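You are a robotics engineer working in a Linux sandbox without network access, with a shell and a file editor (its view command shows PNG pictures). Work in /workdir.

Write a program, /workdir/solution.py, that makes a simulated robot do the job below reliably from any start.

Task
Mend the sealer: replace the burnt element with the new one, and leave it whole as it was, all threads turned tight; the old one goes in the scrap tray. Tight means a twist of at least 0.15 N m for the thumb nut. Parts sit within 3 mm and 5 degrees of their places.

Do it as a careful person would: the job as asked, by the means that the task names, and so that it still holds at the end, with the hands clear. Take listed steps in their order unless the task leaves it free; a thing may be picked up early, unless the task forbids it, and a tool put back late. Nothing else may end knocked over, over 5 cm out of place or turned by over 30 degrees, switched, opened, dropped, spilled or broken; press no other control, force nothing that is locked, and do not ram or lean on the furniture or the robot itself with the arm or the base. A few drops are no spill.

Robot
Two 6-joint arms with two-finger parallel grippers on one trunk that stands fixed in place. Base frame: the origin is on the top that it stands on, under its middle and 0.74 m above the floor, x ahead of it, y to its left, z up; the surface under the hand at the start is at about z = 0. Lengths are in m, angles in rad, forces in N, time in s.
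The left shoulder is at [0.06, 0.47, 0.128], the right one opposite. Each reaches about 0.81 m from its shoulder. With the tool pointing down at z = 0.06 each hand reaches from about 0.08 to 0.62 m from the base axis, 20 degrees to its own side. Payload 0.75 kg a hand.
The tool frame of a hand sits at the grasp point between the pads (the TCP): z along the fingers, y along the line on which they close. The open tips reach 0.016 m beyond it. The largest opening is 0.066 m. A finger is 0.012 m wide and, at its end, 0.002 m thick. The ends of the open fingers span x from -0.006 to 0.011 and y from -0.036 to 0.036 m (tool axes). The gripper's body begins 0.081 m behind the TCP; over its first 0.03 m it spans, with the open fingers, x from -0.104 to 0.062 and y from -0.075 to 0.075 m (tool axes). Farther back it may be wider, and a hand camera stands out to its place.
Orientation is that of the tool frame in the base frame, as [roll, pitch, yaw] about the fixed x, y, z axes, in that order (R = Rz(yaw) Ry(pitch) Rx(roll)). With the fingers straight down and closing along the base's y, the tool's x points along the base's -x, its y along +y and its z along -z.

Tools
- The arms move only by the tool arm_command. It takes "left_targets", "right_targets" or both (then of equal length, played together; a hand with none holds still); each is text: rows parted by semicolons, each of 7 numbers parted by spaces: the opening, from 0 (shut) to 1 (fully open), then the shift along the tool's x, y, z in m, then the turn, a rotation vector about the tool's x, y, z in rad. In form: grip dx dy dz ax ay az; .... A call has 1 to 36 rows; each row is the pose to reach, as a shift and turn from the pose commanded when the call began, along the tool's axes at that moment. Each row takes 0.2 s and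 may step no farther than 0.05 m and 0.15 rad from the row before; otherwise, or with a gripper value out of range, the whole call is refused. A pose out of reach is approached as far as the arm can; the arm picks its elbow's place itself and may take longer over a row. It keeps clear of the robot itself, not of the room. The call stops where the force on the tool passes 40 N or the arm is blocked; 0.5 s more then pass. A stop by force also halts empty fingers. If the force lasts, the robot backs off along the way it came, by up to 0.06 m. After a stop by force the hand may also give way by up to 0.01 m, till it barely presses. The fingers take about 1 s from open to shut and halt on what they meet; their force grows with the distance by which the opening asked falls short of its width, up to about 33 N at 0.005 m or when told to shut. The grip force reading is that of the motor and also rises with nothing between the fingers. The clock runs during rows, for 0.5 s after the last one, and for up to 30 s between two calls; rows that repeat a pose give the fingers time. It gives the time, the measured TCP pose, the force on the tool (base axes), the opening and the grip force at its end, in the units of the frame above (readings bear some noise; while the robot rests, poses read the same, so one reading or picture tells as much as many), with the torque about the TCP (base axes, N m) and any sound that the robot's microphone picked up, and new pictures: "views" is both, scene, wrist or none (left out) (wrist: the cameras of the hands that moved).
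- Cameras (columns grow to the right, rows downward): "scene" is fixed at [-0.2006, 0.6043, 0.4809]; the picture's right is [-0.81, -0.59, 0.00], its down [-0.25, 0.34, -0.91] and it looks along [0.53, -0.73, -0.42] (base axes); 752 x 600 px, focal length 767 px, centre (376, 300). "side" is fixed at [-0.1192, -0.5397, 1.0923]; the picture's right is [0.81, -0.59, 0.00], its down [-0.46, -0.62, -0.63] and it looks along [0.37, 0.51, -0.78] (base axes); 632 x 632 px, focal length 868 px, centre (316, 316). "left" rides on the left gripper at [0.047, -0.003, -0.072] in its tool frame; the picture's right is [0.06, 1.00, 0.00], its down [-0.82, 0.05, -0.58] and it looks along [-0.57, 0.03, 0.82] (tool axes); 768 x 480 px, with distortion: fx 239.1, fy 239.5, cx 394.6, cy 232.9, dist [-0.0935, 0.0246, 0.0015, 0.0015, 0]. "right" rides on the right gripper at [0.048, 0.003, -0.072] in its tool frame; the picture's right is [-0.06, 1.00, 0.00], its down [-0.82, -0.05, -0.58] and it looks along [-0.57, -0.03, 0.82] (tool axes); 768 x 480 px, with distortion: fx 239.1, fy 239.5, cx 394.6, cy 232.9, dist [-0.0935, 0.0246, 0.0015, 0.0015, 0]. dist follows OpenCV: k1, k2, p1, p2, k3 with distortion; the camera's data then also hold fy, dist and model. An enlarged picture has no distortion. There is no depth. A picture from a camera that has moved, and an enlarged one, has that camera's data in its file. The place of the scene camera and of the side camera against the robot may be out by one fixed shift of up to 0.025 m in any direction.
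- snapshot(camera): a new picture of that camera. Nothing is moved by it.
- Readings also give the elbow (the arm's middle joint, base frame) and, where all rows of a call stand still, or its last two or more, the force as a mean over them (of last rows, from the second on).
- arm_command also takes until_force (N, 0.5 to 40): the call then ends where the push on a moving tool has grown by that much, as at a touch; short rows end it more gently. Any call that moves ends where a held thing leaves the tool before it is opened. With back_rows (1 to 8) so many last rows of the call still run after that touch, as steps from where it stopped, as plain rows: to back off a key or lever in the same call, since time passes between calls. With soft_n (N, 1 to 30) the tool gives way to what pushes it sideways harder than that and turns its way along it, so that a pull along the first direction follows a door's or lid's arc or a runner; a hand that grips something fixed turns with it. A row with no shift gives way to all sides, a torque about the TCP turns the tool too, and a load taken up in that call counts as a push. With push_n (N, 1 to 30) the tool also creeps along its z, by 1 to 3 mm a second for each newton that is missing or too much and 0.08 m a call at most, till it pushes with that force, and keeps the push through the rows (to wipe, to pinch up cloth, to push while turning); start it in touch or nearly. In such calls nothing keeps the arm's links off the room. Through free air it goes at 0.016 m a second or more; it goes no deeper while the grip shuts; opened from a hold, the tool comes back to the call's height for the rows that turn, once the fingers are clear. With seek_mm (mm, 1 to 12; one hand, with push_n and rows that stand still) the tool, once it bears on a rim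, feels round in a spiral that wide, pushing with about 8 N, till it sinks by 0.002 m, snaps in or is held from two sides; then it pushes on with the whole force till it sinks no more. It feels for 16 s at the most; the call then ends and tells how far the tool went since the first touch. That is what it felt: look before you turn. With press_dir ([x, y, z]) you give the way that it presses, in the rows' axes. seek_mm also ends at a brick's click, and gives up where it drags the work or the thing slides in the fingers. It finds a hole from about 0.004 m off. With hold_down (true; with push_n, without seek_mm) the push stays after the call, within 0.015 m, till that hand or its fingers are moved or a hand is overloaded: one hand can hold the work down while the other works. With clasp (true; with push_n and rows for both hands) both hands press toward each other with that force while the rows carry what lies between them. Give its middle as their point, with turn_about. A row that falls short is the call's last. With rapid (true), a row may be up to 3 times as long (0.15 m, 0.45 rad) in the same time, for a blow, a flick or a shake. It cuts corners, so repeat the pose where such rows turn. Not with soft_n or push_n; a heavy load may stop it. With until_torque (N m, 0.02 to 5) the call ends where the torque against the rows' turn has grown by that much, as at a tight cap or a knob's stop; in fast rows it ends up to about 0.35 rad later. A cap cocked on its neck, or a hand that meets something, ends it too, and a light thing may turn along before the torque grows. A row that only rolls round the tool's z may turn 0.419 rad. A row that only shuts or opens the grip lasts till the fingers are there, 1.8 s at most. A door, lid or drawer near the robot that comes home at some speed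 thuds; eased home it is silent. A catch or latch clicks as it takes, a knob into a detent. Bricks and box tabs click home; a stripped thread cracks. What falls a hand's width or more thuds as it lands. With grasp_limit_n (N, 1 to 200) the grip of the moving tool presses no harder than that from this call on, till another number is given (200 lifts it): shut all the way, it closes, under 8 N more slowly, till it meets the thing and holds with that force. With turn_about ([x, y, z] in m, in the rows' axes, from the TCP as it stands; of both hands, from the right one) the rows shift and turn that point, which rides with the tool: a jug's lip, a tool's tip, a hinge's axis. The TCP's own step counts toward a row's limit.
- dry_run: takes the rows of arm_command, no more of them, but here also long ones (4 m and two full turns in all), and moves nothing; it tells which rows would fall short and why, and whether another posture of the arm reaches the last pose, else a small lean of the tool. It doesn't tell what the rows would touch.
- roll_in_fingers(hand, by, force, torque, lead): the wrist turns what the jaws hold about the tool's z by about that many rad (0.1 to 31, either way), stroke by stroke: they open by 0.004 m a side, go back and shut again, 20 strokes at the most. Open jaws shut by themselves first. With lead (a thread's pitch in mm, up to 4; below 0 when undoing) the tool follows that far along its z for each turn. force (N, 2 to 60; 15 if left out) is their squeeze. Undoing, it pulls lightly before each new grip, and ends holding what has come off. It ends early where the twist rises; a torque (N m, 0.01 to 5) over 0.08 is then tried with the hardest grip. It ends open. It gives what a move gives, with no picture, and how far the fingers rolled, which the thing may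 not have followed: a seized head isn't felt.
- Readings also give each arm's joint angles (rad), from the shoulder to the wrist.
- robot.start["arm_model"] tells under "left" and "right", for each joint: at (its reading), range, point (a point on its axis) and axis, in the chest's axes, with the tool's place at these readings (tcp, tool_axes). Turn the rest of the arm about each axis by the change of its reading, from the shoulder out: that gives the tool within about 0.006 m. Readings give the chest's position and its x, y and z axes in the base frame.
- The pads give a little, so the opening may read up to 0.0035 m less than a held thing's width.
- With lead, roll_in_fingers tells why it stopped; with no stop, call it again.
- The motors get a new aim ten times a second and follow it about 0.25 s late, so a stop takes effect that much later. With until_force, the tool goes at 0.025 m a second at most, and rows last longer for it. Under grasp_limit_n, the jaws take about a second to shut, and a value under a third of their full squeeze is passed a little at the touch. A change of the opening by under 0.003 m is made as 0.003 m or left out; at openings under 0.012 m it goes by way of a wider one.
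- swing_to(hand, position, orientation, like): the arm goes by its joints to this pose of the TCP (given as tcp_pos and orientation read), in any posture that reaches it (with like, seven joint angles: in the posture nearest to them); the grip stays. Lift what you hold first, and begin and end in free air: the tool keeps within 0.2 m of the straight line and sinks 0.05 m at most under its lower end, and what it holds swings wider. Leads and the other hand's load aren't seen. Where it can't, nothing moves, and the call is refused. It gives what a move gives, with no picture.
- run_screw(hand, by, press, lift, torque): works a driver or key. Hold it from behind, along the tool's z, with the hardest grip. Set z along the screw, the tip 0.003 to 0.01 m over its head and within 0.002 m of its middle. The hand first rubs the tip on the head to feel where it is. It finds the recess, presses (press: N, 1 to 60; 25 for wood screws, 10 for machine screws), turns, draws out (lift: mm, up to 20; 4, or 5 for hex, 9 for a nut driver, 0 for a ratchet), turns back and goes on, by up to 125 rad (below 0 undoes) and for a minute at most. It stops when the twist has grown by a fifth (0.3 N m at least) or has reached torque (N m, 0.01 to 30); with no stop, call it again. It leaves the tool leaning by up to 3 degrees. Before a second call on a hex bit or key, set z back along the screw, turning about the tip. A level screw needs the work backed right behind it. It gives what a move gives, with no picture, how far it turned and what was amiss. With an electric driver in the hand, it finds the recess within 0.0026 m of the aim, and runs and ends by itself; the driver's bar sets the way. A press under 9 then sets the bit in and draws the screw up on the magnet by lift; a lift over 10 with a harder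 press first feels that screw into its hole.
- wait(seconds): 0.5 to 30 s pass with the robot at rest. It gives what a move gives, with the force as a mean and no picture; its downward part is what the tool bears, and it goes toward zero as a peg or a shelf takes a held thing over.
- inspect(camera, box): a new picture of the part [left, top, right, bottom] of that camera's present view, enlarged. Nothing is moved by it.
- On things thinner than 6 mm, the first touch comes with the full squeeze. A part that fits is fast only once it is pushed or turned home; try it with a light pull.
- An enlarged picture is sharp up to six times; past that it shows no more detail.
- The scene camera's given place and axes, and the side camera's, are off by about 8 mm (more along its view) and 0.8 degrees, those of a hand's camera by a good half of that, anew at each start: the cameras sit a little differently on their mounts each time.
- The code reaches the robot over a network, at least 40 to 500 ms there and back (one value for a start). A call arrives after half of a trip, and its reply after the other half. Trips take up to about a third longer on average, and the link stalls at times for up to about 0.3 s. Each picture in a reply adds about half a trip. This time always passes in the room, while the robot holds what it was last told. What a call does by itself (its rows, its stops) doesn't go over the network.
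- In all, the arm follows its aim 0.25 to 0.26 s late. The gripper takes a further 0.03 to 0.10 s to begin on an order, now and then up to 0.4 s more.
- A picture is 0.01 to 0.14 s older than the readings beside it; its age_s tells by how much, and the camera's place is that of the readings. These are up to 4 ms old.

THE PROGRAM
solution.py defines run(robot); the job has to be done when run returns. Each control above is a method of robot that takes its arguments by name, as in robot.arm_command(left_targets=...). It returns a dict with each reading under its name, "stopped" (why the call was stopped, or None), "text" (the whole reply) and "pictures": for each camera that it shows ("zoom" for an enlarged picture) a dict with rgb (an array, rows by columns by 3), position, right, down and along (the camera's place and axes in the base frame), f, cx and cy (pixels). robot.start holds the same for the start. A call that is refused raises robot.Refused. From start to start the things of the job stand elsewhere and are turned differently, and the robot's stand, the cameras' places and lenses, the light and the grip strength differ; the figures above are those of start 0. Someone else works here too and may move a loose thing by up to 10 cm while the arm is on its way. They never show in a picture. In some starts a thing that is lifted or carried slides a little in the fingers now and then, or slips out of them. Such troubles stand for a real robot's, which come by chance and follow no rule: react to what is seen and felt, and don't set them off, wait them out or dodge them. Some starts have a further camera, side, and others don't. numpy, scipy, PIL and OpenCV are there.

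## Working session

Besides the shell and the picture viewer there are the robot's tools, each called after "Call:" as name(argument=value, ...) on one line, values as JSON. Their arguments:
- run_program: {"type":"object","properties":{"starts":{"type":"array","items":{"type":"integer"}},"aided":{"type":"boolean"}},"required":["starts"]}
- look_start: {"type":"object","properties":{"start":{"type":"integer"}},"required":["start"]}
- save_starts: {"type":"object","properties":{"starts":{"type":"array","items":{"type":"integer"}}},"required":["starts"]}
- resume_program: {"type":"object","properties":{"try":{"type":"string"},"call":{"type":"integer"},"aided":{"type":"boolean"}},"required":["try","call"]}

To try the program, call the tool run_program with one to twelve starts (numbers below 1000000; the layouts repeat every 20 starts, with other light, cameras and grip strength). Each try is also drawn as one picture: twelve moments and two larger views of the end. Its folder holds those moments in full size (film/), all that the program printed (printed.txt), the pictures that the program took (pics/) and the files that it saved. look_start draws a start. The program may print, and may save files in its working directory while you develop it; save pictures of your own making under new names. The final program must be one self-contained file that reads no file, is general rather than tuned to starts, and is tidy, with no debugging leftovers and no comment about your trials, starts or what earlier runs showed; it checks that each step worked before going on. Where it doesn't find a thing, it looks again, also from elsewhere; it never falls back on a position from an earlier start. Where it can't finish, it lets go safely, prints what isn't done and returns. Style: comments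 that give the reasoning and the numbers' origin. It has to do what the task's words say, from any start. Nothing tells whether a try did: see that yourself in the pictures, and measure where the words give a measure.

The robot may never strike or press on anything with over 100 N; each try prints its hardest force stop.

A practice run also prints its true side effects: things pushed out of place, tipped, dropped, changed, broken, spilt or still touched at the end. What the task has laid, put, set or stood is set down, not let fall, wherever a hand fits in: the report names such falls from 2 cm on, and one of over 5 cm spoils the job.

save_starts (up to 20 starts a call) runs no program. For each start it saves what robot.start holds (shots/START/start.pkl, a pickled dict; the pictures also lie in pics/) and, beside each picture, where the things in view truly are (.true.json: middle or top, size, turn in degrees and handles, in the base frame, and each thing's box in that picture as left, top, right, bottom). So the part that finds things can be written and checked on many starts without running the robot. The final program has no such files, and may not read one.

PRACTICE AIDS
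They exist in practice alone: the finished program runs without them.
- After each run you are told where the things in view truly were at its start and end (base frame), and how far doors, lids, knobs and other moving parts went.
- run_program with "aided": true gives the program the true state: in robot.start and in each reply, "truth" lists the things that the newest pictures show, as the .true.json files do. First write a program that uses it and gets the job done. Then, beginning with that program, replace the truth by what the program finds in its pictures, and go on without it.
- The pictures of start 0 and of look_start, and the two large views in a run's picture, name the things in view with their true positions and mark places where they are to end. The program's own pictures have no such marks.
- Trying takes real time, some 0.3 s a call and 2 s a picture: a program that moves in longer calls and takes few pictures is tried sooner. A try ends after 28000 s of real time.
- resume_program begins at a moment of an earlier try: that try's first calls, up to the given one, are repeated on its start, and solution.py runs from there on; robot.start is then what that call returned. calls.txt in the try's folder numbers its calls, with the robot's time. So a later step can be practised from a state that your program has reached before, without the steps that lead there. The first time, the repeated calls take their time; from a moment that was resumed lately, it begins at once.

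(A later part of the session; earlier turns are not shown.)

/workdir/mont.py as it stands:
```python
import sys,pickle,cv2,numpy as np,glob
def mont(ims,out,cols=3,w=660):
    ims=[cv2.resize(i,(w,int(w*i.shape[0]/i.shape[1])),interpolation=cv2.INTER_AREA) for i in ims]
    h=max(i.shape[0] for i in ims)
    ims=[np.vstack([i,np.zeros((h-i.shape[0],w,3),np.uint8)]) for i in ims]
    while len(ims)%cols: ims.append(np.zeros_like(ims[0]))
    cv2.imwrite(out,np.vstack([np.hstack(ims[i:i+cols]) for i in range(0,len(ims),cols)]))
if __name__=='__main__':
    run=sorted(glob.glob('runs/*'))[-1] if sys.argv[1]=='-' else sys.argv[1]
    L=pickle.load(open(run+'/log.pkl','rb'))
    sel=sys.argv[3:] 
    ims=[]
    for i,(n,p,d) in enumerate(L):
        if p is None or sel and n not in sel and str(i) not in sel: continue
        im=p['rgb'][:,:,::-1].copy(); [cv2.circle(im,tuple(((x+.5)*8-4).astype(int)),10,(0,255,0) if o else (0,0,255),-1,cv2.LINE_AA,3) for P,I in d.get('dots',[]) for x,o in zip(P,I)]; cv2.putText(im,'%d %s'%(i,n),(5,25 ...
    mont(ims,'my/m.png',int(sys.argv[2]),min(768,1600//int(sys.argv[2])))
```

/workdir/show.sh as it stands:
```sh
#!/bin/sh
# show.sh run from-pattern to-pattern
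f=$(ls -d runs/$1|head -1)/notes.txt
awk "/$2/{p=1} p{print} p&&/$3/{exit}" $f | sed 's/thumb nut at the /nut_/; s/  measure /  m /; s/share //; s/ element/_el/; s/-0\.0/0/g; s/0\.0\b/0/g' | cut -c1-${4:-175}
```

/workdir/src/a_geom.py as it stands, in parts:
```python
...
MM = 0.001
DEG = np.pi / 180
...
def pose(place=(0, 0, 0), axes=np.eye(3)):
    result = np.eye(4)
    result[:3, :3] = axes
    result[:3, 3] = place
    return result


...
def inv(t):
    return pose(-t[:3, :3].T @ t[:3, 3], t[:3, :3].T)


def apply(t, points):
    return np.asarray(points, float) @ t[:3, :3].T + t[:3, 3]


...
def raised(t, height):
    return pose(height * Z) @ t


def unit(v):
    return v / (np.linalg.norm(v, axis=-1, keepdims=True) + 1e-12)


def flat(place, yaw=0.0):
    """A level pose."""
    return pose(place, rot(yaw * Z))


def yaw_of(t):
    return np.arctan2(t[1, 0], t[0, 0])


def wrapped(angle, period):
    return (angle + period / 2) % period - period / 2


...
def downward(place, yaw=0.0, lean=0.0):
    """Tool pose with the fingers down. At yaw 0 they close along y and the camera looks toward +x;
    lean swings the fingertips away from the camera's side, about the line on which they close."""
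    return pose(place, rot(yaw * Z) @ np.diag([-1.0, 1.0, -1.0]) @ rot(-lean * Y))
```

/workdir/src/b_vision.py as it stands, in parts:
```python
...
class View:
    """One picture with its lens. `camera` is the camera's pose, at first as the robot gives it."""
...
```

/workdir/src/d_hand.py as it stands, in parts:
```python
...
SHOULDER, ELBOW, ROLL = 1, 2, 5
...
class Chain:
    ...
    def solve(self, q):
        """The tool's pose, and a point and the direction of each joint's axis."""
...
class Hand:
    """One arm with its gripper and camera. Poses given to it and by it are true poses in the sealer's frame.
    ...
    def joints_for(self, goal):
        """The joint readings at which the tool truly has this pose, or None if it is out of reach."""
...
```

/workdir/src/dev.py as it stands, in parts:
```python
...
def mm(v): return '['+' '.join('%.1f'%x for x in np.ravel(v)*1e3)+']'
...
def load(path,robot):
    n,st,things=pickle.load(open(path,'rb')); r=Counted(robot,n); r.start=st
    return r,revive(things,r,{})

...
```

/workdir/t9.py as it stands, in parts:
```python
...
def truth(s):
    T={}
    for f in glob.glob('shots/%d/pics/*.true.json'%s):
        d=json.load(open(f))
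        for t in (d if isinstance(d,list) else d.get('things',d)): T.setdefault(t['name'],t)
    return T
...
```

```bash
cd /workdir && ls runs | tail -12; ./show.sh 017_start5 "fit_element" "put_cover_on" 200; ls runs/017_start5 runs/017_start5/film; tail -30 runs/017_start5/printed.txt | cut -c1-300
```

```text
011_start3
012_start3
013_start3
014_start3
015_start3
016_start3
017_start0
017_start1
017_start14
017_start17
017_start5
017_start9
===== ('fit_element', ()) pic 47
sealer 0.90 199 [1.7 -0.6 -0.2][0 -0.5 0]
look 47 r 0.90 n 198 reach 30 moved [1.1 -0.1 0.3] [-21.7 -41.0 186.1][-0.8 0.3] gap 65.9
look 48 r 0.96 n 164 reach 14 moved [0.3 -0.8 -1.0] [29.2 -40.4 148.9][28.4 -0.5] gap 65.9
  find new_el 0.87 170 [170.6 29.4 25.6][0.1 0 -2.8] TRUE [170 31.0] top 25 yaw -3 tilt 0
look 49 r 1.00 n 16 reach 22 moved [0 0 0] [166.8 -7.3 75.1][-1.1 0] gap 30
  m new_el 0.95 198 [169.5 30.7 25.6][0 0 -3.1] moved [-1.2 1.3 0][-0.1 0 -0.3] TRUE [175.9 25.7] top 25 yaw -5 tilt 0
look 50 r 0.56 n 5 reach 30 moved [0 0 0] [169.2 -7.5 42.9][0.3 0.2] gap 30
  m new_el 0.98 204 [169.4 30.8 25.9][-0.1 0 -3.1] moved [-0.2 0.1 0.3][-0.1 0 0] TRUE [175.9 25.7] top 25 yaw -5 tilt 0
  settle 4.0 [0 0 -23.7 0 29.1 2.9] miss [-1.1 -1.4 -11.9 8.7 10.2 -2.2] -> 2.7
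  settle 2.7 [0 0 14.8 -4.5 -14.1 0] miss [0.2 -0.1 -14.1 5.5 9.1 -1.0] -> 2.9
  settle 2.9 [0 0 14.2 -6.0 -9.2 0] miss [0.3 0.9 -10.3 2.7 8.2 0.6] -> 1.8
  settle 1.8 [0 0 8.7 -3.4 -6.6 0] miss [-0.4 1.2 -1.8 0.1 2.2 -0.1] -> 0.7
look 51 r 0.50 n 5 reach 30 moved [0 0 0] [165.2 -8.0 36.8][-1.2 -0.6] gap 30
  m new_el 1.00 207 [169.4 30.5 25.9][-0.1 0 -3.1] moved [0.1 -0.3 0][0 0 0] TRUE [175.9 25.7] top 25 yaw -5 tilt 0
  settle 2.3 [0 0 0 -12.8 -3.7 5.1] miss [2.3 1.9 -10.6 1.8 0.4 1.2] -> 2.9
  settle 2.9 [0 0 9.3 -8.0 0 0] miss [2.0 0.8 7.9 -2.3 -2.9 -0.6] -> 2.2
  settle 2.1 [0 0 -9.2 -3.3 4.7 5.2] miss [0.1 -1.3 4.3 -0.1 -2.7 0.5] -> 0.8
  grasp off by [0.1 0.1 0.4][-0.1 1.4 0.1]
  gap [12.9]
look 52 r 1.00 n 23 reach 30 moved [0 0 0] [166.8 -7.1 53.5][-0.2 -1.6] gap 12.9
  m new_el 0.98 188 [168.8 32.3 41.3][-0.3 0.1 -2.8] moved [-0.3 0.7 0][0 0 0.2] TRUE [174.9 26.7] top 41 yaw -4 tilt 0
look 53 r 0.72 n 72 reach 29 moved [11.1 3.3 2.0] [11.0 -36.8 111.4][1.4 0.2] gap 12.9
  m new_el 0.96 184 [14.7 2.8 100.4][1.5 -1.5 -4.8] moved [0.1 0 0][0 0 0] TRUE [16.9 1.8] top 98 yaw -5 tilt 0
look 54 r 0.68 n 53 reach 6 moved [0.2 0.1 0] [-1.0 -38.9 95.7][0.2 -0.5] gap 12.9
  m new_el 0.97 188 [-0.6 0.9 84.3][0.8 -0.3 -0.4] moved [0 0 0.1][0 0 0] TRUE [0.7 0.4] top 83 yaw -1 tilt 1
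  settle 1.7 [0 -3.2 0 -5.7 0 -4.6] miss [0.9 2.1 3.3 -1.6 -4.4 1.0] -> 1.1
  settle 1.1 [0 -4.1 0 0 0 0] miss [0.7 0.3 7.2 0.6 -7.9 2.4] -> 1.7
  settle 1.7 [0 -4.1 0 -2.4 -2.5 0] miss [5.1 -5.4 4.9 -7.2 -8.5 5.6] -> 1.7
  settle 1.7 [0 0 0 -4.2 2.4 2.8] miss [0.4 -1.3 2.2 0.9 3.0 0.7] -> 2.1
look 55 r 0.68 n 54 reach 6 moved [-0.1 0.1 -0.2] [-1.3 -40.1 97.3][1.6 -0.4] gap 12.9
  m new_el 0.97 189 [-0.7 -0.4 86.7][2.1 -1.6 -0.2] moved [0.1 -0.1 0.7][1.2 0 -0.1] TRUE [0.6 -0.6] top 85 yaw -1 tilt 1
  settle 2.5 [0 25.6 -39.0 0 46.3 -2.7] miss [-0.9 -3.2 5.3 1.1 -5.5 1.5] -> 0.7
look 56 r 0.73 n 57 reach 6 moved [0.1 0 0] [-0.3 -39.2 97.2][0.6 -1.8] gap 12.9
  m new_el 0.97 188 [0.2 0.3 85.8][0.4 -0.6 -0.3] moved [0 0.1 0.2][-0.2 0 0] TRUE [1.6 -0.7] top 85 yaw -1 tilt 1
  aim [-0.1 -0.2 -0.4][-0.2 -0.2 -0.3] hover [5.5]
look 57 r 0.70 n 57 reach 10 moved [0.5 0 -0.2] [-0.8 -38.6 88.1][-0.1 -2.6] gap 12.9
  m new_el 0.86 167 [0 12.1 77.2][0.9 0 -0.6] moved [0.3 11.3 1.1][1.2 0 -0.3] TRUE [0.7 0.4] top 81 yaw -1 tilt 3
  NOT MOUNTED [4.2] [-0.4 -0.4 13.2]
look 58 r 0.70 n 62 reach 6 moved [-0.1 0 -0.2] [-0.6 -38.3 92.1][0.2 -2.2] gap 12.9
  m new_el 0.88 169 [0.1 5.6 82.4][2.9 -0.3 -0.5] moved [-0.1 -6.8 1.0][1.7 0 0.1] TRUE [1.7 0.3] top 86 yaw -1 tilt 3
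  settle 7.7 [0 0 -15.4 -16.3 42.3 -5.0] miss [0.5 0.5 -4.8 0 3.4 -3.1] -> 1.4
  settle 1.4 [0 0 0 0 3.8 5.0] miss [0.8 -0.8 0.7 0 2.2 -0.1] -> 1.5
  settle 1.5 [0 0 0 -3.3 -3.3 0] miss [-0.2 -1.3 1.2 0.7 1.7 -0.4] -> 1.3
  settle 1.3 [0 3.5 0 0 -4.1 0] miss [-0.3 0.2 1.9 1.0 -6.8 -2.6] -> 1.3
look 59 r 0.78 n 63 reach 6 moved [-0.1 0 -0.1] [0.3 -42.5 96.0][0.2 -4.0] gap 12.9
  m new_el 0.93 181 [0.4 -3.6 85.9][2.2 -0.2 0.2] moved [-0.1 -4.7 1.1][1.0 0 0.1] TRUE [1.3 -3.6] top 86 yaw 0 tilt 2
  settle 6.1 [0 31.3 -48.5 12.8 49.6 0] miss [-0.4 -1.5 4.3 9.5 -4.1 -0.8] -> 2.7
  settle 2.8 [0 0 0 -9.0 0 0] miss [-1.6 -1.0 -0.7 2.8 1.3 -0.9] -> 1.3
  settle 1.3 [0 0 0 0 0 -2.0] miss [-1.0 1.1 -2.0 -2.9 1.5 1.8] -> 2.1
  settle 2.1 [14.3 0 0 -24.1 0 20] miss [-3.8 -0.6 1.4 0.2 -2.3 -3.4] -> 2.4
look 60 r 0.77 n 65 reach 6 moved [0.1 -0.4 -0.1] [1.5 -39.5 96.4][-0.2 -5.8] gap 12.9
  m new_el 0.94 183 [1.7 -1.0 85.0][0.3 0.1 -0.1] moved [0 -0.1 0][0 0 0] TRUE [2.5 -1.8] top 85 yaw -1 tilt 2
  settle 3.0 [0 0 0 9.3 -2.4 -4.9] miss [0.9 0.4 0.5 3.1 -2.4 0.4] -> 1.6
  settle 1.6 [0 0 0 -5.0 0 0] miss [0.1 -0.3 1.0 -7.7 -0.4 1.4] -> 2.3
  settle 2.3 [0 0 0 7.7 0 0] miss [1.9 0.4 -0.8 -1.0 -0.2 0.1] -> 1.2
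  settle 1.3 [0 0 0 -3.3 0 0] miss [1.8 0.1 1.8 -1.6 -0.2 1.1] -> 1.2
look 61 r 0.78 n 62 reach 6 moved [0.2 0 0] [-0.1 -37.9 95.4][-0.1 -5.7] gap 12.9
  m new_el 0.94 183 [0 0.7 84.2][0.4 0.1 0.2] moved [0 0.1 0][-0.1 0 0] TRUE [0.7 0.4] top 84 yaw 0 tilt 2
  settle 1.0 [0 0 0 0 0 4.2] miss [0.6 -1.8 3.3 2.4 1.1 -0.2] -> 2.3
  settle 2.3 [0 -3.5 0 -5.1 -4.4 0] miss [0.6 -0.3 3.2 0.7 -1.3 -0.4] -> 1.3
  settle 1.3 [0 0 0 0 -3.0 3.3] miss [0.9 0.5 4.1 1.0 4.8 1.6] -> 3.7
  settle 3.7 [0 -4.6 0 -4.7 -9.9 0] miss [3.0 5.9 0.3 0.8 -2.4 1.9] -> 2.5
  aim [-1.0 1.1 -0.2][0.3 -0.2 0] hover [2.6]
look 62 r 0.77 n 60 reach 9 moved [0.2 -0.1 0] [-1.2 -36.1 92.2][0.4 -5.6] gap 12.9
  m new_el 0.92 178 [-0.9 2.3 81.4][1.1 -0.4 0] moved [0.1 -0.1 0.3][0.6 0 0] TRUE [-0.1 2.5] top 81 yaw -1 tilt 1
  NOT MOUNTED [8.4] [-3.6 -5.6 13.7]
look 63 r 0.78 n 61 reach 6 moved [0 0.1 -0.1] [-1.6 -35.9 93.9][0.5 -5.5] gap 12.9
  m new_el 0.92 178 [-1.2 2.6 83.2][1.2 -0.5 0] moved [0 0 0][0 0 0] TRUE [-0.1 2.5] top 83 yaw -1 tilt 1
  settle 3.8 [0 -5.6 0 -11.9 5.6 0] miss [-0.2 4.2 -0.5 -3.2 6.0 1.7] -> 2.4
  settle 2.4 [0 -3.9 0 3.8 -5.0 0] miss [-0.2 3.1 -1.7 6.4 3.1 -2.9] -> 1.9
  settle 1.9 [0 0 0 -5.7 0 3.4] miss [-0.2 0.3 -0.7 0.5 -0.4 1.7] -> 0.7
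look 64 r 0.78 n 62 reach 6 moved [-0.2 0 -0.1] [-0.3 -37.9 95.7][0.8 -6.0] gap 12.9
  m new_el 0.94 183 [0.2 0.5 84.7][0.7 -0.8 -0.1] moved [0 0 0.1][0.1 0 0] TRUE [0.7 0.4] top 85 yaw -1 tilt 1
  aim [-0.1 0.1 -0.3][0.2 -0.5 -0.1] hover [4.4]
look 65 r 0.71 n 59 reach 10 moved [0.3 0.4 0.1] [-0.2 -37.8 86.7][0.2 -7.0] gap 12.9
  m new_el 0.93 180 [0.1 0 77.4][3.5 -0.3 -0.1] moved [0.1 -0.4 2.4][3.7 0 0] TRUE [0.7 0.4] top 81 yaw -1 tilt 3
  NOT MOUNTED [4.4] [-0.1 -0.9 11.5]
look 66 r 0.80 n 64 reach 6 moved [0 -0.1 -0.1] [0.4 -36.6 94.8][0.9 -6.0] gap 12.9
  m new_el 0.92 179 [0.8 1.4 86.4][4.3 -1.0 -0.1] moved [0 0.1 0.2][-0.2 0 0] TRUE [1.8 1.3] top 91 yaw -1 tilt 3
  settle 3.6 [0 41.6 -64.8 0 91.0 -9.5] miss [0.1 3.3 -1.1 0.4 -6.8 0.8] -> 2.5
  settle 2.4 [0 0 0 0 7.4 0] miss [-0.9 0.5 -3.6 0.1 6.5 -0.7] -> 1.1
  settle 1.1 [0 0 0 1.9 0 0] miss [0.2 -0.4 -2.0 3.2 -1.6 -1.0] -> 1.7
  settle 1.7 [0 0 0 -3.7 3.1 0] miss [0.1 -1.0 1.3 3.1 -6.1 0.1] -> 1.9
look 67 r 0.76 n 60 reach 6 moved [-0.1 -0.2 0.1] [0 -36.2 96.5][-1.4 -9.2] gap 12.9
  m new_el 0.92 179 [0 1.3 85.9][1.1 1.4 0] moved [0 0 0][0 0 0] TRUE [0.8 1.4] top 86 yaw -1 tilt 3
  settle 1.7 [0 0 0 -3.4 3.4 0] miss [-0.3 -0.7 2.0 -1.7 2.8 0] -> 2.0
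  settle 2.0 [0 0 0 2.1 -5.6 0] miss [0.9 0.9 -1.7 -2.5 0.1 1.7] -> 1.1
  settle 1.1 [0 0 0 0 2.1 0] miss [-0.3 -0.1 0.6 -1.8 -6.0 -2.0] -> 1.9
  settle 1.9 [0 0 0 3.1 5.1 0] miss [-0.3 -0.9 2.9 0 1.0 -0.6] -> 1.7
look 68 r 0.75 n 60 reach 6 moved [0 0.2 0.2] [-0.1 -37.8 96.2][-1.4 -9.6] gap 12.9
  m new_el 0.93 180 [-0.2 -0.3 85.5][0.6 1.4 0] moved [0 0.1 0.1][-0.1 0 0] TRUE [0.6 -0.6] top 86 yaw 0 tilt 3
  settle 1.4 [0 0 0 0 -3.6 0] miss [1.2 0 2.8 -1.5 -7.3 2.3] -> 1.4
  settle 1.4 [0 0 0 0 3.4 0] miss [0.7 -0.9 8.8 0.3 -4.1 2.2] -> 3.0
  settle 3.0 [0 -6.0 0 -2.9 -6.8 0] miss [1.8 -4.2 2.9 -3.7 -4.4 4.2] -> 0.9
look 69 r 0.78 n 63 reach 6 moved [0 -0.1 0] [0.2 -37.1 96.7][-0.4 -8.9] gap 12.9
  m new_el 0.93 180 [0.4 0.5 86.3][1.3 0.4 0] moved [0 0 0][0 0 0] TRUE [1.7 0.3] top 86 yaw 0 tilt 2
  aim [0 -0.1 -0.4][0.6 0.8 0] hover [6.0]
look 70 r 0.68 n 54 reach 10 moved [0.5 0 0.3] [-1.0 -37.9 84.2][-1.2 -10.1] gap 12.9
  m new_el 0.91 177 [-1.3 -0.6 73.7][0.9 1.3 0.3] moved [0 0 0.6][0.9 0 0] TRUE [-0.4 -0.5] top 74 yaw 0 tilt 3
  mounted [0.7] [-0.8 -2.3  8.7]
look 71 r 0.79 n 94 reach 9 moved [-0.6 0 -0.1] [-1.5 -38.2 98.1][-0.4 -8.8] gap 30
  m new_el 0.92 192 [-1.6 -0.5 73.8][0.8 1.4 0.3] moved [0 0.3 1.2][0.1 0 -0.1] TRUE [-1.4 -0.3] top 73 yaw 0 tilt 0
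CHECKPOINT 6 call 312
===== ('put_cover_on', ()) pic 72
runs/017_start5:
calls.txt
ck_1.pkl
ck_2.pkl
ck_3.pkl
ck_4.pkl
ck_5.pkl
ck_6.pkl
ck_7.pkl
ck_8.pkl
film
film.png
log.pkl
moves.pkl
notes.txt
pics
printed.txt
solution.py

runs/017_start5/film:
00_0s.png
01_40s.png
02_66s.png
03_103s.png
04_157s.png
05_227s.png
06_282s.png
07_392s.png
08_545s.png
09_709s.png
10_789s.png
11_852s.png
SETBACK ('put_nut_on', (0,)) the thumb nut at the hinge does not go on
```

```bash
cd /workdir && grep -n "" runs/017_start5/calls.txt | sed -n 225,262p | cut -c1-170; python mont.py runs/017_start5 2 48 49 51 53
```

```text
225:225 395.6 s arm_command
226:226 395.7 s snapshot
227:227 396.1 s snapshot
228:228 398.0 s arm_command
229:229 398.1 s snapshot
230:230 403.7 s arm_command
231:231 403.8 s snapshot
232:232 405.5 s arm_command
233:233 405.6 s snapshot
234:234 407.5 s arm_command
235:235 409.1 s arm_command
236:236 410.7 s arm_command
237:237 412.4 s arm_command
238:238 414.2 s arm_command
239:239 414.3 s snapshot
240:240 416.4 s arm_command
241:241 418.0 s arm_command
242:242 419.6 s arm_command
243:243 420.6 s arm_command
244:244 422.0 s arm_command
245:245 423.3 s arm_command
246:246 423.4 s snapshot
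247:247 425.6 s arm_command
248:248 428.7 s arm_command
249:249 428.8 s snapshot
250:250 430.6 s arm_command
251:251 430.8 s snapshot
252:252 432.6 s arm_command
253:253 434.2 s arm_command
254:254 435.8 s arm_command
255:255 437.5 s arm_command
256:256 437.6 s snapshot
257:257 439.4 s arm_command
258:258 439.5 s snapshot
259:259 442.6 s arm_command
260:260 442.7 s snapshot
261:261 444.7 s arm_command
262:262 444.8 s snapshot
```

View /workdir/my/m.png

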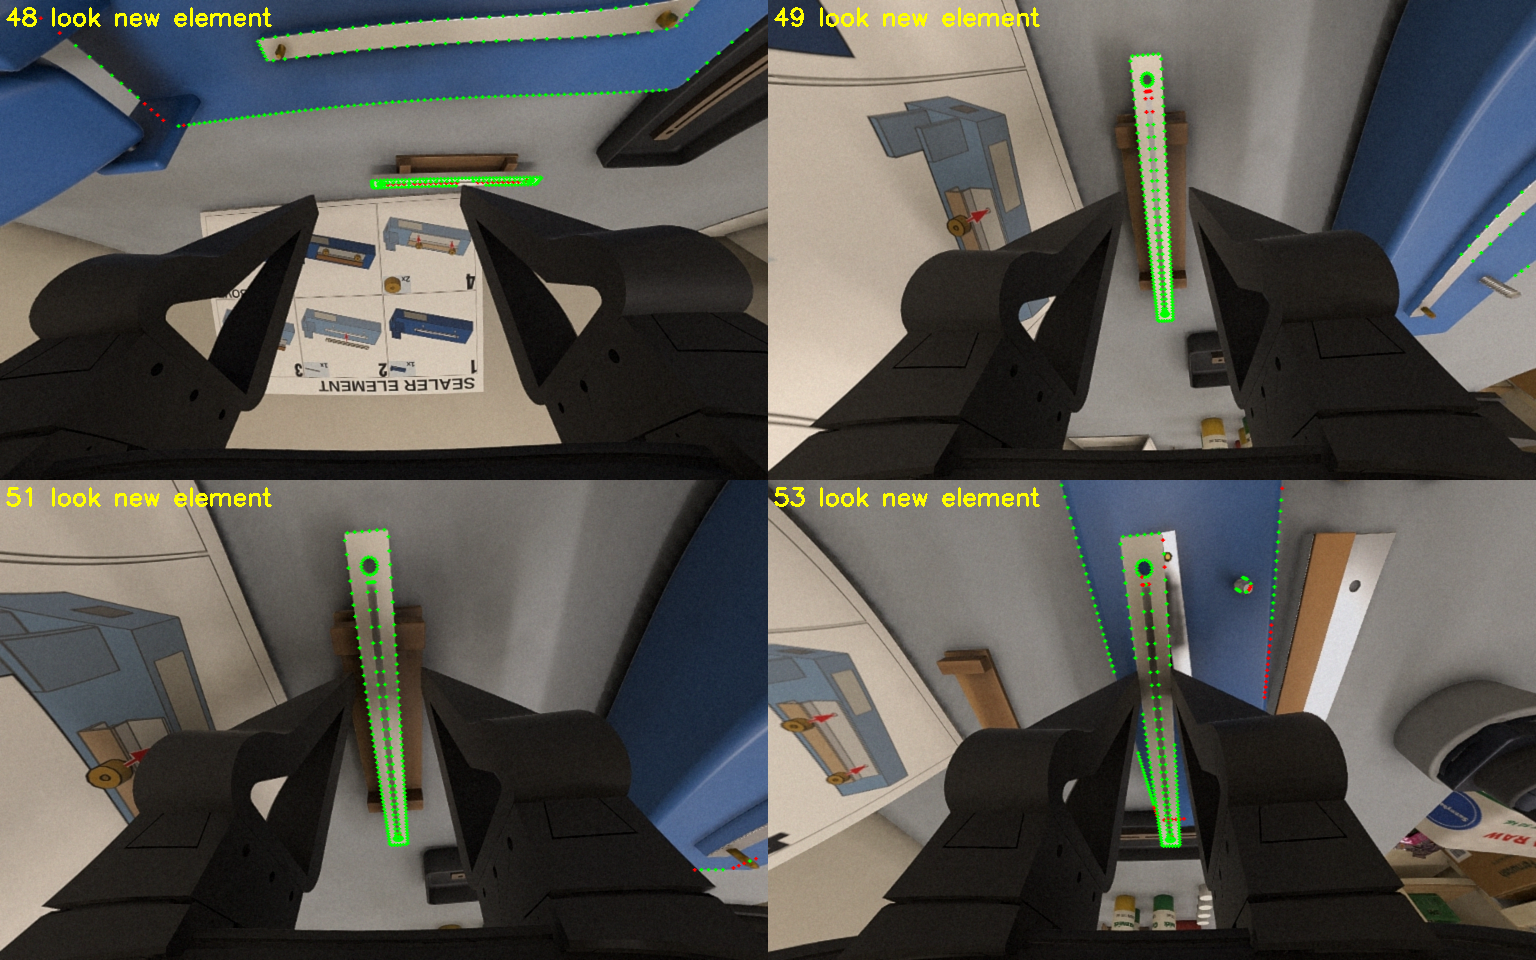

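View /workdir/runs/017_start5/film.png

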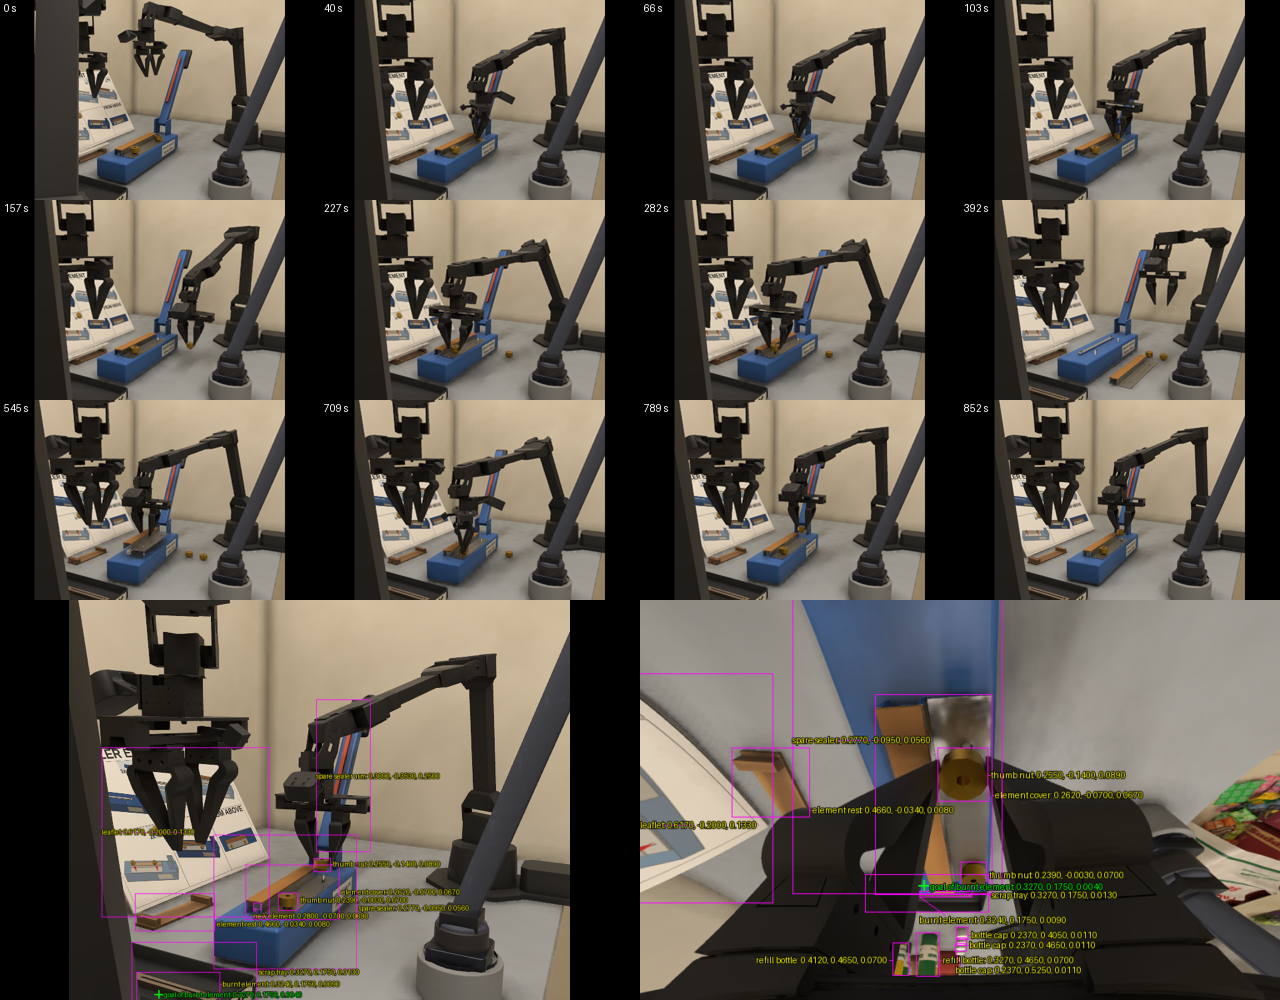

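```bash
cd /workdir && cp solution.py my/sol_017.py && cat > solution.py <<'E'
import cv2,numpy as np
def run(robot):
    print(robot.start['right_joint angles'],robot.start['right_elbow'],robot.start['right_tcp_pos'])
    for c in ('scene','side'):
        try:
            r=robot.snapshot(camera=c); print([(t['name'],t['centre'],t['yaw'],t['tilt'],t.get('size')) for t in r['truth'] if 'sealer' in t['name']])
        except Exception as e: print(e)
    robot.inspect(camera='scene',box=[300,50,650,330])
E
cat runs/017_start5/calls.txt | sed -n 230p; ls runs/017_start5/pics | tail -3; cat lab.py | head -50
```

```text
230 403.7 s arm_command
601_left.png
602_side.json
602_side.png
import pickle,cv2,numpy as np,glob
exec(open('/workdir/src/a_geom.py').read()); exec(open('/workdir/src/dev.py').read())
for f in ('b_vision','c_shapes','d_hand'): exec(open('/workdir/src/%s.py'%f).read())
from mont import mont
def log(run): return pickle.load(open(glob.glob('/workdir/runs/%03d_*/log.pkl'%run)[0],'rb'))
def viewof(e):
    v=View(e[1]); v.camera=e[2]['camera']; v.close=True; return v
def ortho(v,c,z,half=(12,12),res=20):
    xs=np.arange(-half[0]*res,half[0]*res)/res*MM; ys=np.arange(-half[1]*res,half[1]*res)/res*MM
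    g=np.stack(list(np.meshgrid(c[0]+xs,c[1]-ys))+[np.full((len(ys),len(xs)),z)],-1)
    im=np.clip(v.colours(v.pixels(g))*1.5,0,255)[:,:,::-1].astype(np.uint8).copy()
    for k in range(-half[0],half[0]+1): cv2.line(im,((k+half[0])*res,0),((k+half[0])*res,14 if k%5==0 else 7),(0,255,255)); 
    for k in range(-half[1],half[1]+1): cv2.line(im,(0,(k+half[1])*res),(14 if k%5==0 else 7,(k+half[1])*res),(0,255,255))
    cv2.drawMarker(im,(half[0]*res,half[1]*res),(0,255,0),0,10)
    return im
```

Call:
resume_program(try="017_start5", call=241, aided=true)

```text
start 5: the program ran to its end; ended at 419 s after 3 calls; force stops 0; side effects: sp arm is still touched; picture: runs/018_start5/film.png
truly, at the start (base frame, m): new element middle [0.466, -0.034, 0.021], turned -93.0 degrees; element cover middle [0.278, -0.065, 0.067], turned -90.0 degrees; thumb nut middle [0.263, 0.005, 0.07], turned -90.0 degrees; thumb nut middle [0.263, -0.135, 0.07], turned -90.0 degrees; burnt element middle [0.297, -0.065, 0.069], turned -90.0 degrees; scrap top [0.327, 0.175, 0.004], turned -90.0 degrees; spare sealer arm middle [0.297, -0.35, 0.25], turned to 125.0 degrees (shut 0.0, open 125.0); scrap tray middle [0.327, 0.175, 0.013], turned -90.0 degrees; spare sealer middle [0.291, -0.09, 0.056], turned -90.0 degrees; element rest middle [0.466, -0.034, 0.008], turned -93.0 degrees; leaflet middle [0.617, -0.2, 0.133], turned -89.0 degrees; bottle cap middle [0.237, 0.405, 0.011], turned 90.0 degrees; refill bottle middle [0.327, 0.465, 0.07], turned -168.0 degrees; refill bottle middle [0.412, 0.465, 0.07], turned -121.0 degrees; bottle cap middle [0.237, 0.465, 0.011], turned 90.0 degrees
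truly, at the end (base frame, m): new element middle [0.466, -0.034, 0.021], turned -93.0 degrees; element cover middle [0.167, -0.064, 0.009], turned -90.0 degrees; thumb nut middle [0.13, -0.202, 0.009], turned -115.0 degrees; thumb nut middle [0.18, -0.204, 0.009], turned -115.0 degrees; burnt element middle [0.324, 0.175, 0.009], turned 0.0 degrees; scrap top [0.327, 0.175, 0.004], turned -90.0 degrees; element rest middle [0.466, -0.034, 0.008], turned -93.0 degrees; spare sealer middle [0.286, -0.091, 0.056], turned -88.0 degrees; leaflet middle [0.617, -0.2, 0.133], turned -89.0 degrees; bottle cap middle [0.237, 0.405, 0.011], turned 90.0 degrees; scrap tray middle [0.327, 0.175, 0.013], turned -90.0 degrees; refill bottle middle [0.327, 0.465, 0.07], turned -168.0 degrees; bottle cap middle [0.237, 0.465, 0.011], turned 90.0 degrees; bottle cap middle [0.237, 0.525, 0.011], turned 90.0 degrees; refill bottle middle [0.412, 0.465, 0.07], turned -121.0 degrees; refill bottle middle [0.327, 0.55, 0.07], turned 98.0 degrees
truly, parts that move: spare sealer arm turns from 0 (shut) to 125 (open) degrees: 125 at the start, 125 to 125 on the way, 125 at the end
[0.78, 0.866, 0.0, 0.86, 0.014, 1.405, -0.712] [0.2499, -0.2819, 0.2771] [0.46, -0.0703, 0.0311]
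[('spare sealer', [0.286, -0.091, 0.056], -88.0, 0, [0.336, 0.096, 0.112])]
[('spare sealer', [0.286, -0.091, 0.056], -88.0, 0, [0.336, 0.096, 0.112])]
```

```bash
cd /workdir && ls runs/018_start5/pics | tail -8; python - <<'E'
import cv2,glob
from mont import mont
f=sorted(glob.glob('runs/018_start5/pics/*.png'))[-3:]
print(f); mont([cv2.imread(x) for x in f],'my/m.png',2,760)
E
```

```text
282_scene.json
282_scene.png
283_side.json
283_side.png
284_zoom.json
284_zoom.png
['runs/018_start5/pics/282_scene.png', 'runs/018_start5/pics/283_side.png', 'runs/018_start5/pics/284_zoom.png']
```

View /workdir/my/m.png

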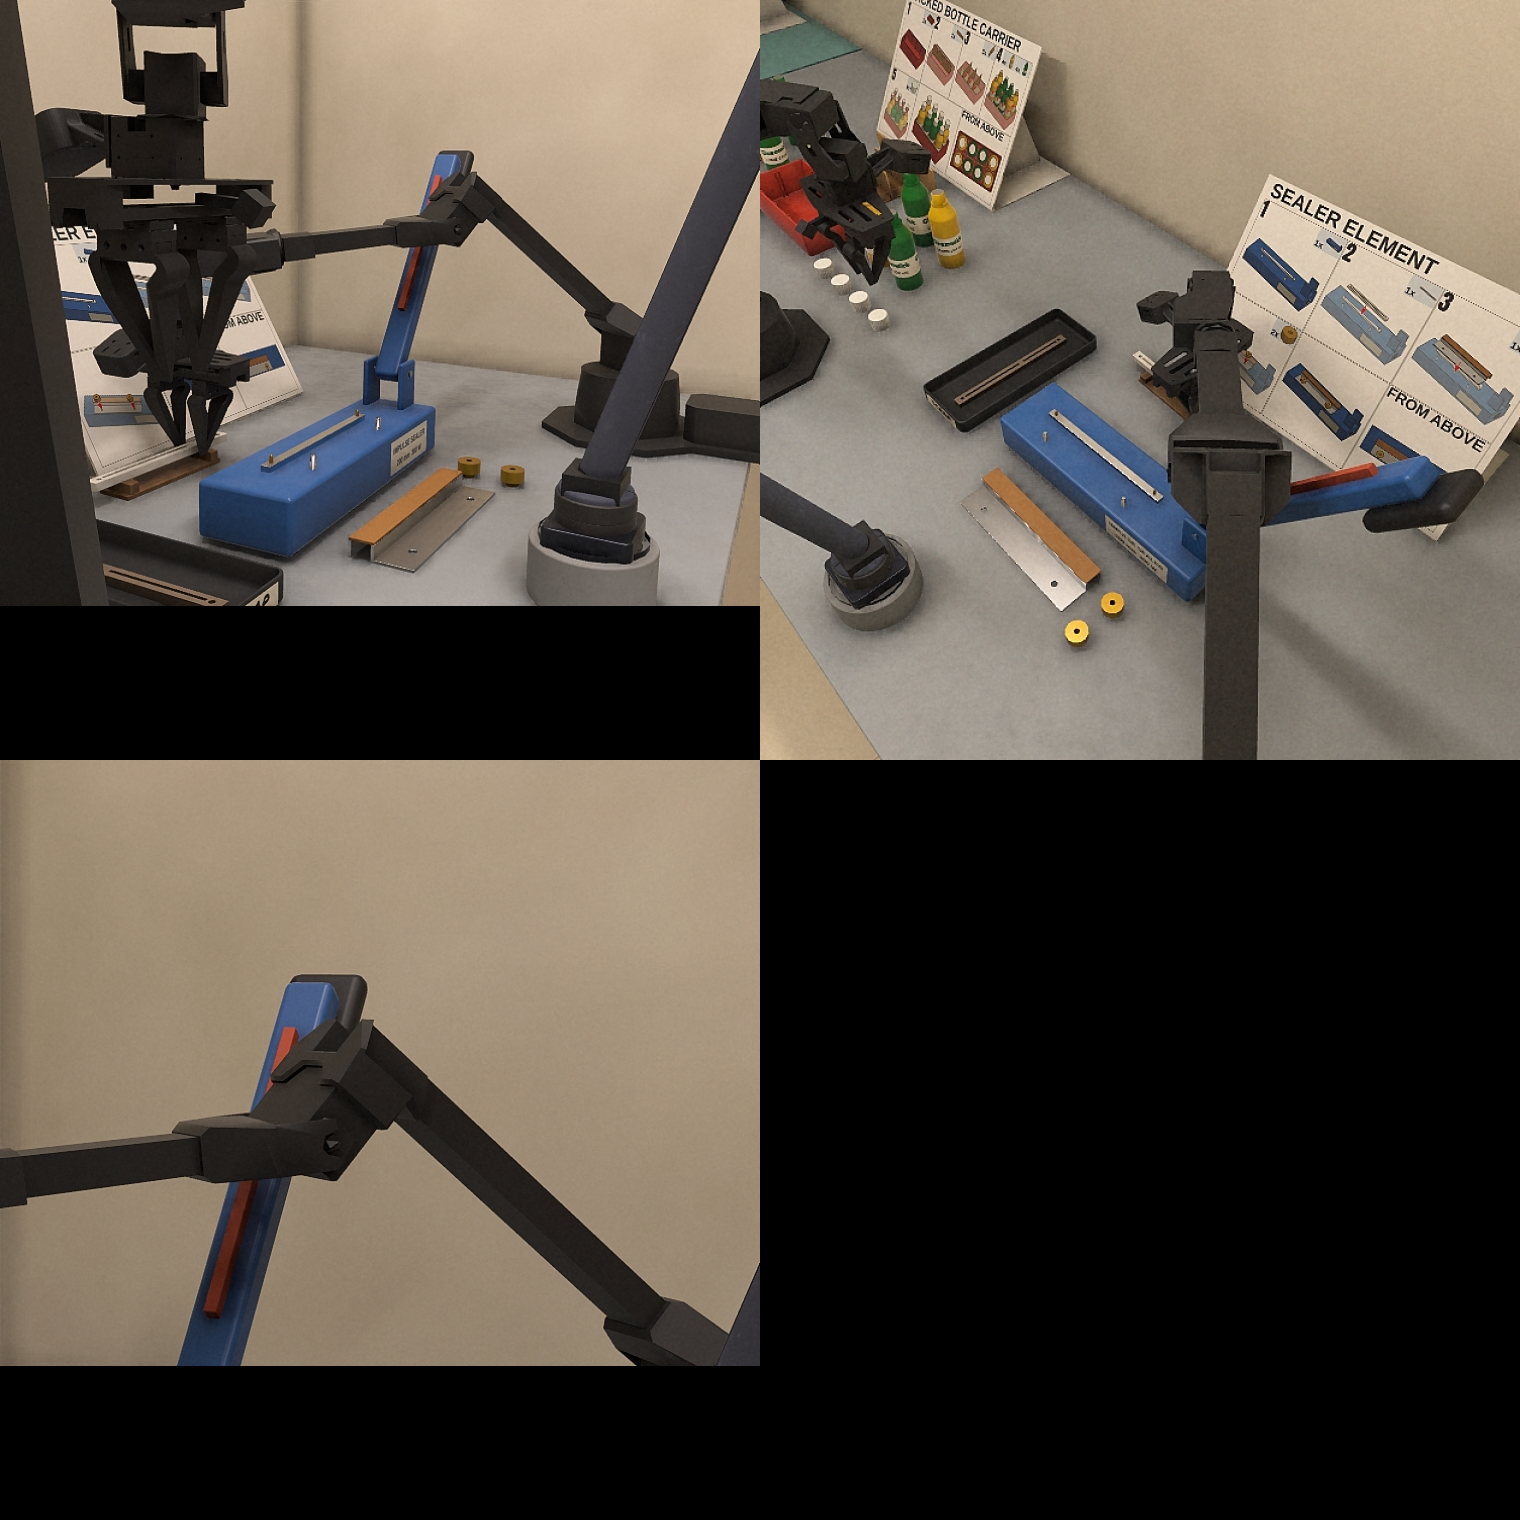

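```bash
cd /workdir && cat t9.py | head -30; cat t12.py | head -50; python - <<'E'
import pickle
s=pickle.load(open('shots/5/start.pkl','rb'))
print(s['arm_model']['right'])
E
```

```text
from lab import *
import json
def truth(s):
    T={}
    for f in glob.glob('shots/%d/pics/*.true.json'%s):
        d=json.load(open(f))
        for t in (d if isinstance(d,list) else d.get('things',d)): T.setdefault(t['name'],t)
    return T
if __name__=='__main__':
    T=truth(0)
    for k,t in T.items(): print(k,{a:b for a,b in t.items() if a not in('name','box')})
    st=pickle.load(open('shots/0/start.pkl','rb')); print(st.keys())
    c=Chain(st,'right'); print(c.points,c.axes,c.range)
from solution import *
import pickle
class Rb: pass
r=Rb(); r.start=pickle.load(open('shots/3/start.pkl','rb'))
j=Job(r); print(j.find_sealer([View(p) for p in r.start['pictures'].values()], flat([0.3, 0, 0]), 0.2))
{'at': [0.87406, 0.14416, 0.0, 1.20567, -0.00035, 1.80083, 0.87162], 'range': [[-3.05433, 3.05433], [-1.81514, 1.22173], [0.0, 0.0], [0.03491, 3.10669], [-3.05433, 3.05433], [-1.8326, 2.19911], [-3.05433, 3.05433]], 'point': [[0.06, -0.47, -0.048], [0.06, -0.47, 0.0], [0.06, -0.47, 0.0], [0.1255, -0.3917, 0.2884], [0.2507, -0.2421, 0.3322], [0.3133, -0.1673, 0.3541], [0.3127, -0.168, 0.2494]], 'axis': [[0.0, 0.0, 1.0], [-0.7669, 0.6417, 0.0], [0.0, 0.0, 0.0], [-0.7669, 0.6417, 0.0], [0.6261, 0.7483, 0.2191], [-0.7669, 0.6418, -0.0003], [-0.0056, -0.0071, -1.0]], 'slides': [False, False, False, False, False, False, False], 'tcp': [0.3123, -0.1687, 0.1544], 'tool_axes': [[-1.0, -0.0015, 0.0048], [-0.0015, 1.0, -0.0071], [-0.0048, -0.0071, -1.0]]}
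```

```bash
cd /workdir && cat > t14.py <<'E'
from t9 import *
class Rb: pass
def clear(h,q):
    _,p,a=h.chain.solve(q); p=apply(h.from_base,p)
    bar=np.linspace([0,-.173,.1],[0,-.345,.344],30)
    e=np.linspace(p[2],p[2]+0.09*unit(p[4]-p[2]),6)
    d=lambda s: np.linalg.norm(s[:,None]-bar[None],axis=2).min()
    return d(e),min(d(np.linspace(p[2],p[4],12)),d(np.linspace(p[1],p[2],12)))
for s in range(20):
    T=truth(s); st=pickle.load(open('shots/%d/start.pkl'%s,'rb')); r=Rb(); r.start=st
    t=T['spare sealer']; S=flat([*t['centre'][:2],0],(t['yaw']+90)*DEG)@pose([.006,.025,0]); e=T['new element']
    E=inv(S)@flat([*e['centre'][:2],.025],wrapped((e['yaw']+90)*DEG,np.pi))
    out='%2d S%s E%s %4.0f'%(s,mm(S[:2,3]),mm(E[:2,3]),yaw_of(E)/DEG)
    for side,opts in (('right',[(40,0),(0,0),(-40,0),(40,15),(-40,15)]),('left',[(40,0),(60,0),(40,15),(60,20)])):
        h=Hand(r,side,S); out+=' | '
        for off,lean in opts:
            g=E@downward([0,-np.sign(h.facing)*off*MM,.01],h.facing,lean*DEG)
            qs=[h.joints_for(raised(g,z)) for z in (0,.05)]
            if any(q is None for q in qs): out+='   --   '
            else: out+=' %.2f/%3.0f'%(qs[1][ELBOW],min(clear(h,q)[0] for q in qs)*1e3) if side=='right' else '  %.2f  '%qs[1][ELBOW]
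    print(out)
E
python t14.py
```

```text
 0 S[297.0 -15.0] E[135.0 40.0]  -10 |  0.32/ 60   --      --    0.98/ 75   --    |   0.82    0.93    1.09    1.23  
 1 S[297.0 -65.0] E[139.0 -124.0]   31 |  1.44/ 59 1.42/ 77 1.39/ 95 1.44/ 35 1.44/ 70 |    --      --      --      --   
 2 S[297.0 -65.0] E[113.0 -35.0]    1 |  1.36/101 1.19/110 0.97/113 1.55/ 82 1.25/106 |    --      --      --     0.77  
 3 S[297.0 -65.0] E[111.0 50.0]   -5 |  0.96/116 0.59/108   --    1.27/112 0.75/111 |   0.68    0.84    1.05    1.23  
 4 S[297.0 -65.0] E[121.0 -42.0]   -7 |  1.37/ 98 1.18/105 0.94/105 1.58/ 81 1.26/102 |    --      --      --     0.42  
 5 S[297.0 -65.0] E[169.0 31.0]   -3 |  0.70/ 79   --      --    1.06/ 80 0.23/ 58 |    --      --     0.44    0.82  
 6 S[297.0 -65.0] E[115.0 -82.0]  -22 |  1.57/ 91 1.38/ 98 1.16/100 1.79/ 85 1.45/ 95 |    --      --      --      --   
 7 S[297.0 -65.0] E[168.0 -37.0]    1 |  1.10/ 77 0.90/ 81 0.57/ 77 1.31/ 64 0.98/ 79 |    --      --      --      --   
 8 S[297.0 -65.0] E[148.0 -62.0]   -5 |  1.33/ 82 1.15/ 89 0.91/ 90 1.52/ 64 1.22/ 86 |    --      --      --      --   
 9 S[247.0 -65.0] E[125.0 -84.0]    6 |  1.66/ 79 1.54/ 92 1.40/101 1.79/ 58 1.59/ 88 |    --      --      --     0.61  
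10 S[297.0 -65.0] E[126.0 41.0]   13 |  0.86/100 0.56/100   --    1.10/ 91 0.69/100 |   0.53    0.78    1.05    1.28  
11 S[297.0 -15.0] E[87.0 59.0]   -4 |  0.60/ 95   --      --    1.07/ 98   --    |   1.21    1.30    1.43    1.56  
12 S[297.0 -65.0] E[111.0 -24.0]   -5 |  1.34/106 1.14/112 0.89/112 1.56/ 90 1.22/110 |    --      --      --     0.79  
13 S[297.0 -65.0] E[129.0 28.0]   19 |  0.89/ 96 0.68/100   --    1.09/ 83 0.77/ 99 |    --     0.66    0.99    1.25  
14 S[297.0 -15.0] E[90.0 -80.0]   -6 |  1.45/ 77 1.26/ 86 1.03/ 90 1.66/ 67 1.33/ 82 |    --      --     0.47    0.86  
15 S[297.0 -65.0] E[161.0 21.0]   -1 |  0.83/ 85 0.37/ 71   --    1.14/ 81 0.60/ 80 |    --      --     0.47    0.84  
16 S[297.0 -65.0] E[125.0 -92.0]  -16 |  1.55/ 82 1.37/ 91 1.16/ 96 1.75/ 71 1.44/ 88 |    --      --      --      --   
17 S[247.0 -65.0] E[89.0 55.0]    4 |  1.22/118 0.99/120 0.64/117 1.47/111 1.08/119 |   1.13    1.25    1.42    1.59  
18 S[297.0 -65.0] E[142.0 -98.0]  -27 |  1.52/ 78 1.32/ 84 1.08/ 83 1.75/ 71 1.40/ 81 |    --      --      --      --   
19 S[297.0 -65.0] E[99.0 -71.0]   14 |  1.51/ 91 1.40/107 1.28/121 1.62/ 68 1.45/101 |    --      --      --     0.68  
```

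```bash
cd /workdir && python - <<'E'
from t9 import *
T=truth(5)
for k in ('spare sealer arm','spare sealer','element rest','new element','leaflet','scrap tray'): print({a:b for a,b in T[k].items() if a!='box'})
st=pickle.load(open('shots/5/start.pkl','rb'))
ims=[]
for s,c in ((5,'side'),(5,'scene')):
    v=View(st['pictures'][c]); S=flat([.297,-.065,0])
    im=cv2.resize(st['pictures'][c]['rgb'][:,:,::-1],None,fx=2.5,fy=2.5,interpolation=cv2.INTER_CUBIC)
    ims.append(im[:1100,500:1600] if c=='side' else im[200:1300,500:1600])
mont(ims,'my/m.png',2,780)
E
```

```text
{'name': 'spare sealer arm', 'centre': [0.297, -0.35, 0.25], 'handles': [[0.297, -0.422, 0.327]], 'moves': 'turns', 'axis': [1.0, 0.0, 0.0], 'pivot': [0.297, -0.238, 0.098], 'now': 125.0, 'shut_open': [0.0, 125.0]}
{'name': 'spare sealer', 'centre': [0.291, -0.09, 0.056], 'size': [0.336, 0.096, 0.112], 'yaw': -90.0, 'tilt': 0, 'foot_top_z': [0.0, 0.112]}
{'name': 'element rest', 'centre': [0.466, -0.034, 0.008], 'size': [0.14, 0.04, 0.016], 'yaw': -93.0, 'tilt': 0, 'foot_top_z': [0.0, 0.016]}
{'name': 'new element', 'centre': [0.466, -0.034, 0.021], 'size': [0.196, 0.014, 0.009], 'yaw': -93.0, 'tilt': 0, 'foot_top_z': [0.016, 0.025]}
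{'name': 'leaflet', 'centre': [0.617, -0.2, 0.133], 'size': [0.42, 0.193, 0.265], 'yaw': -89.0, 'tilt': 0, 'foot_top_z': [0.0, 0.265]}
{'name': 'scrap tray', 'centre': [0.327, 0.175, 0.013], 'size': [0.1, 0.25, 0.025], 'yaw': -90.0, 'tilt': 0, 'foot_top_z': [0.0, 0.025]}
```

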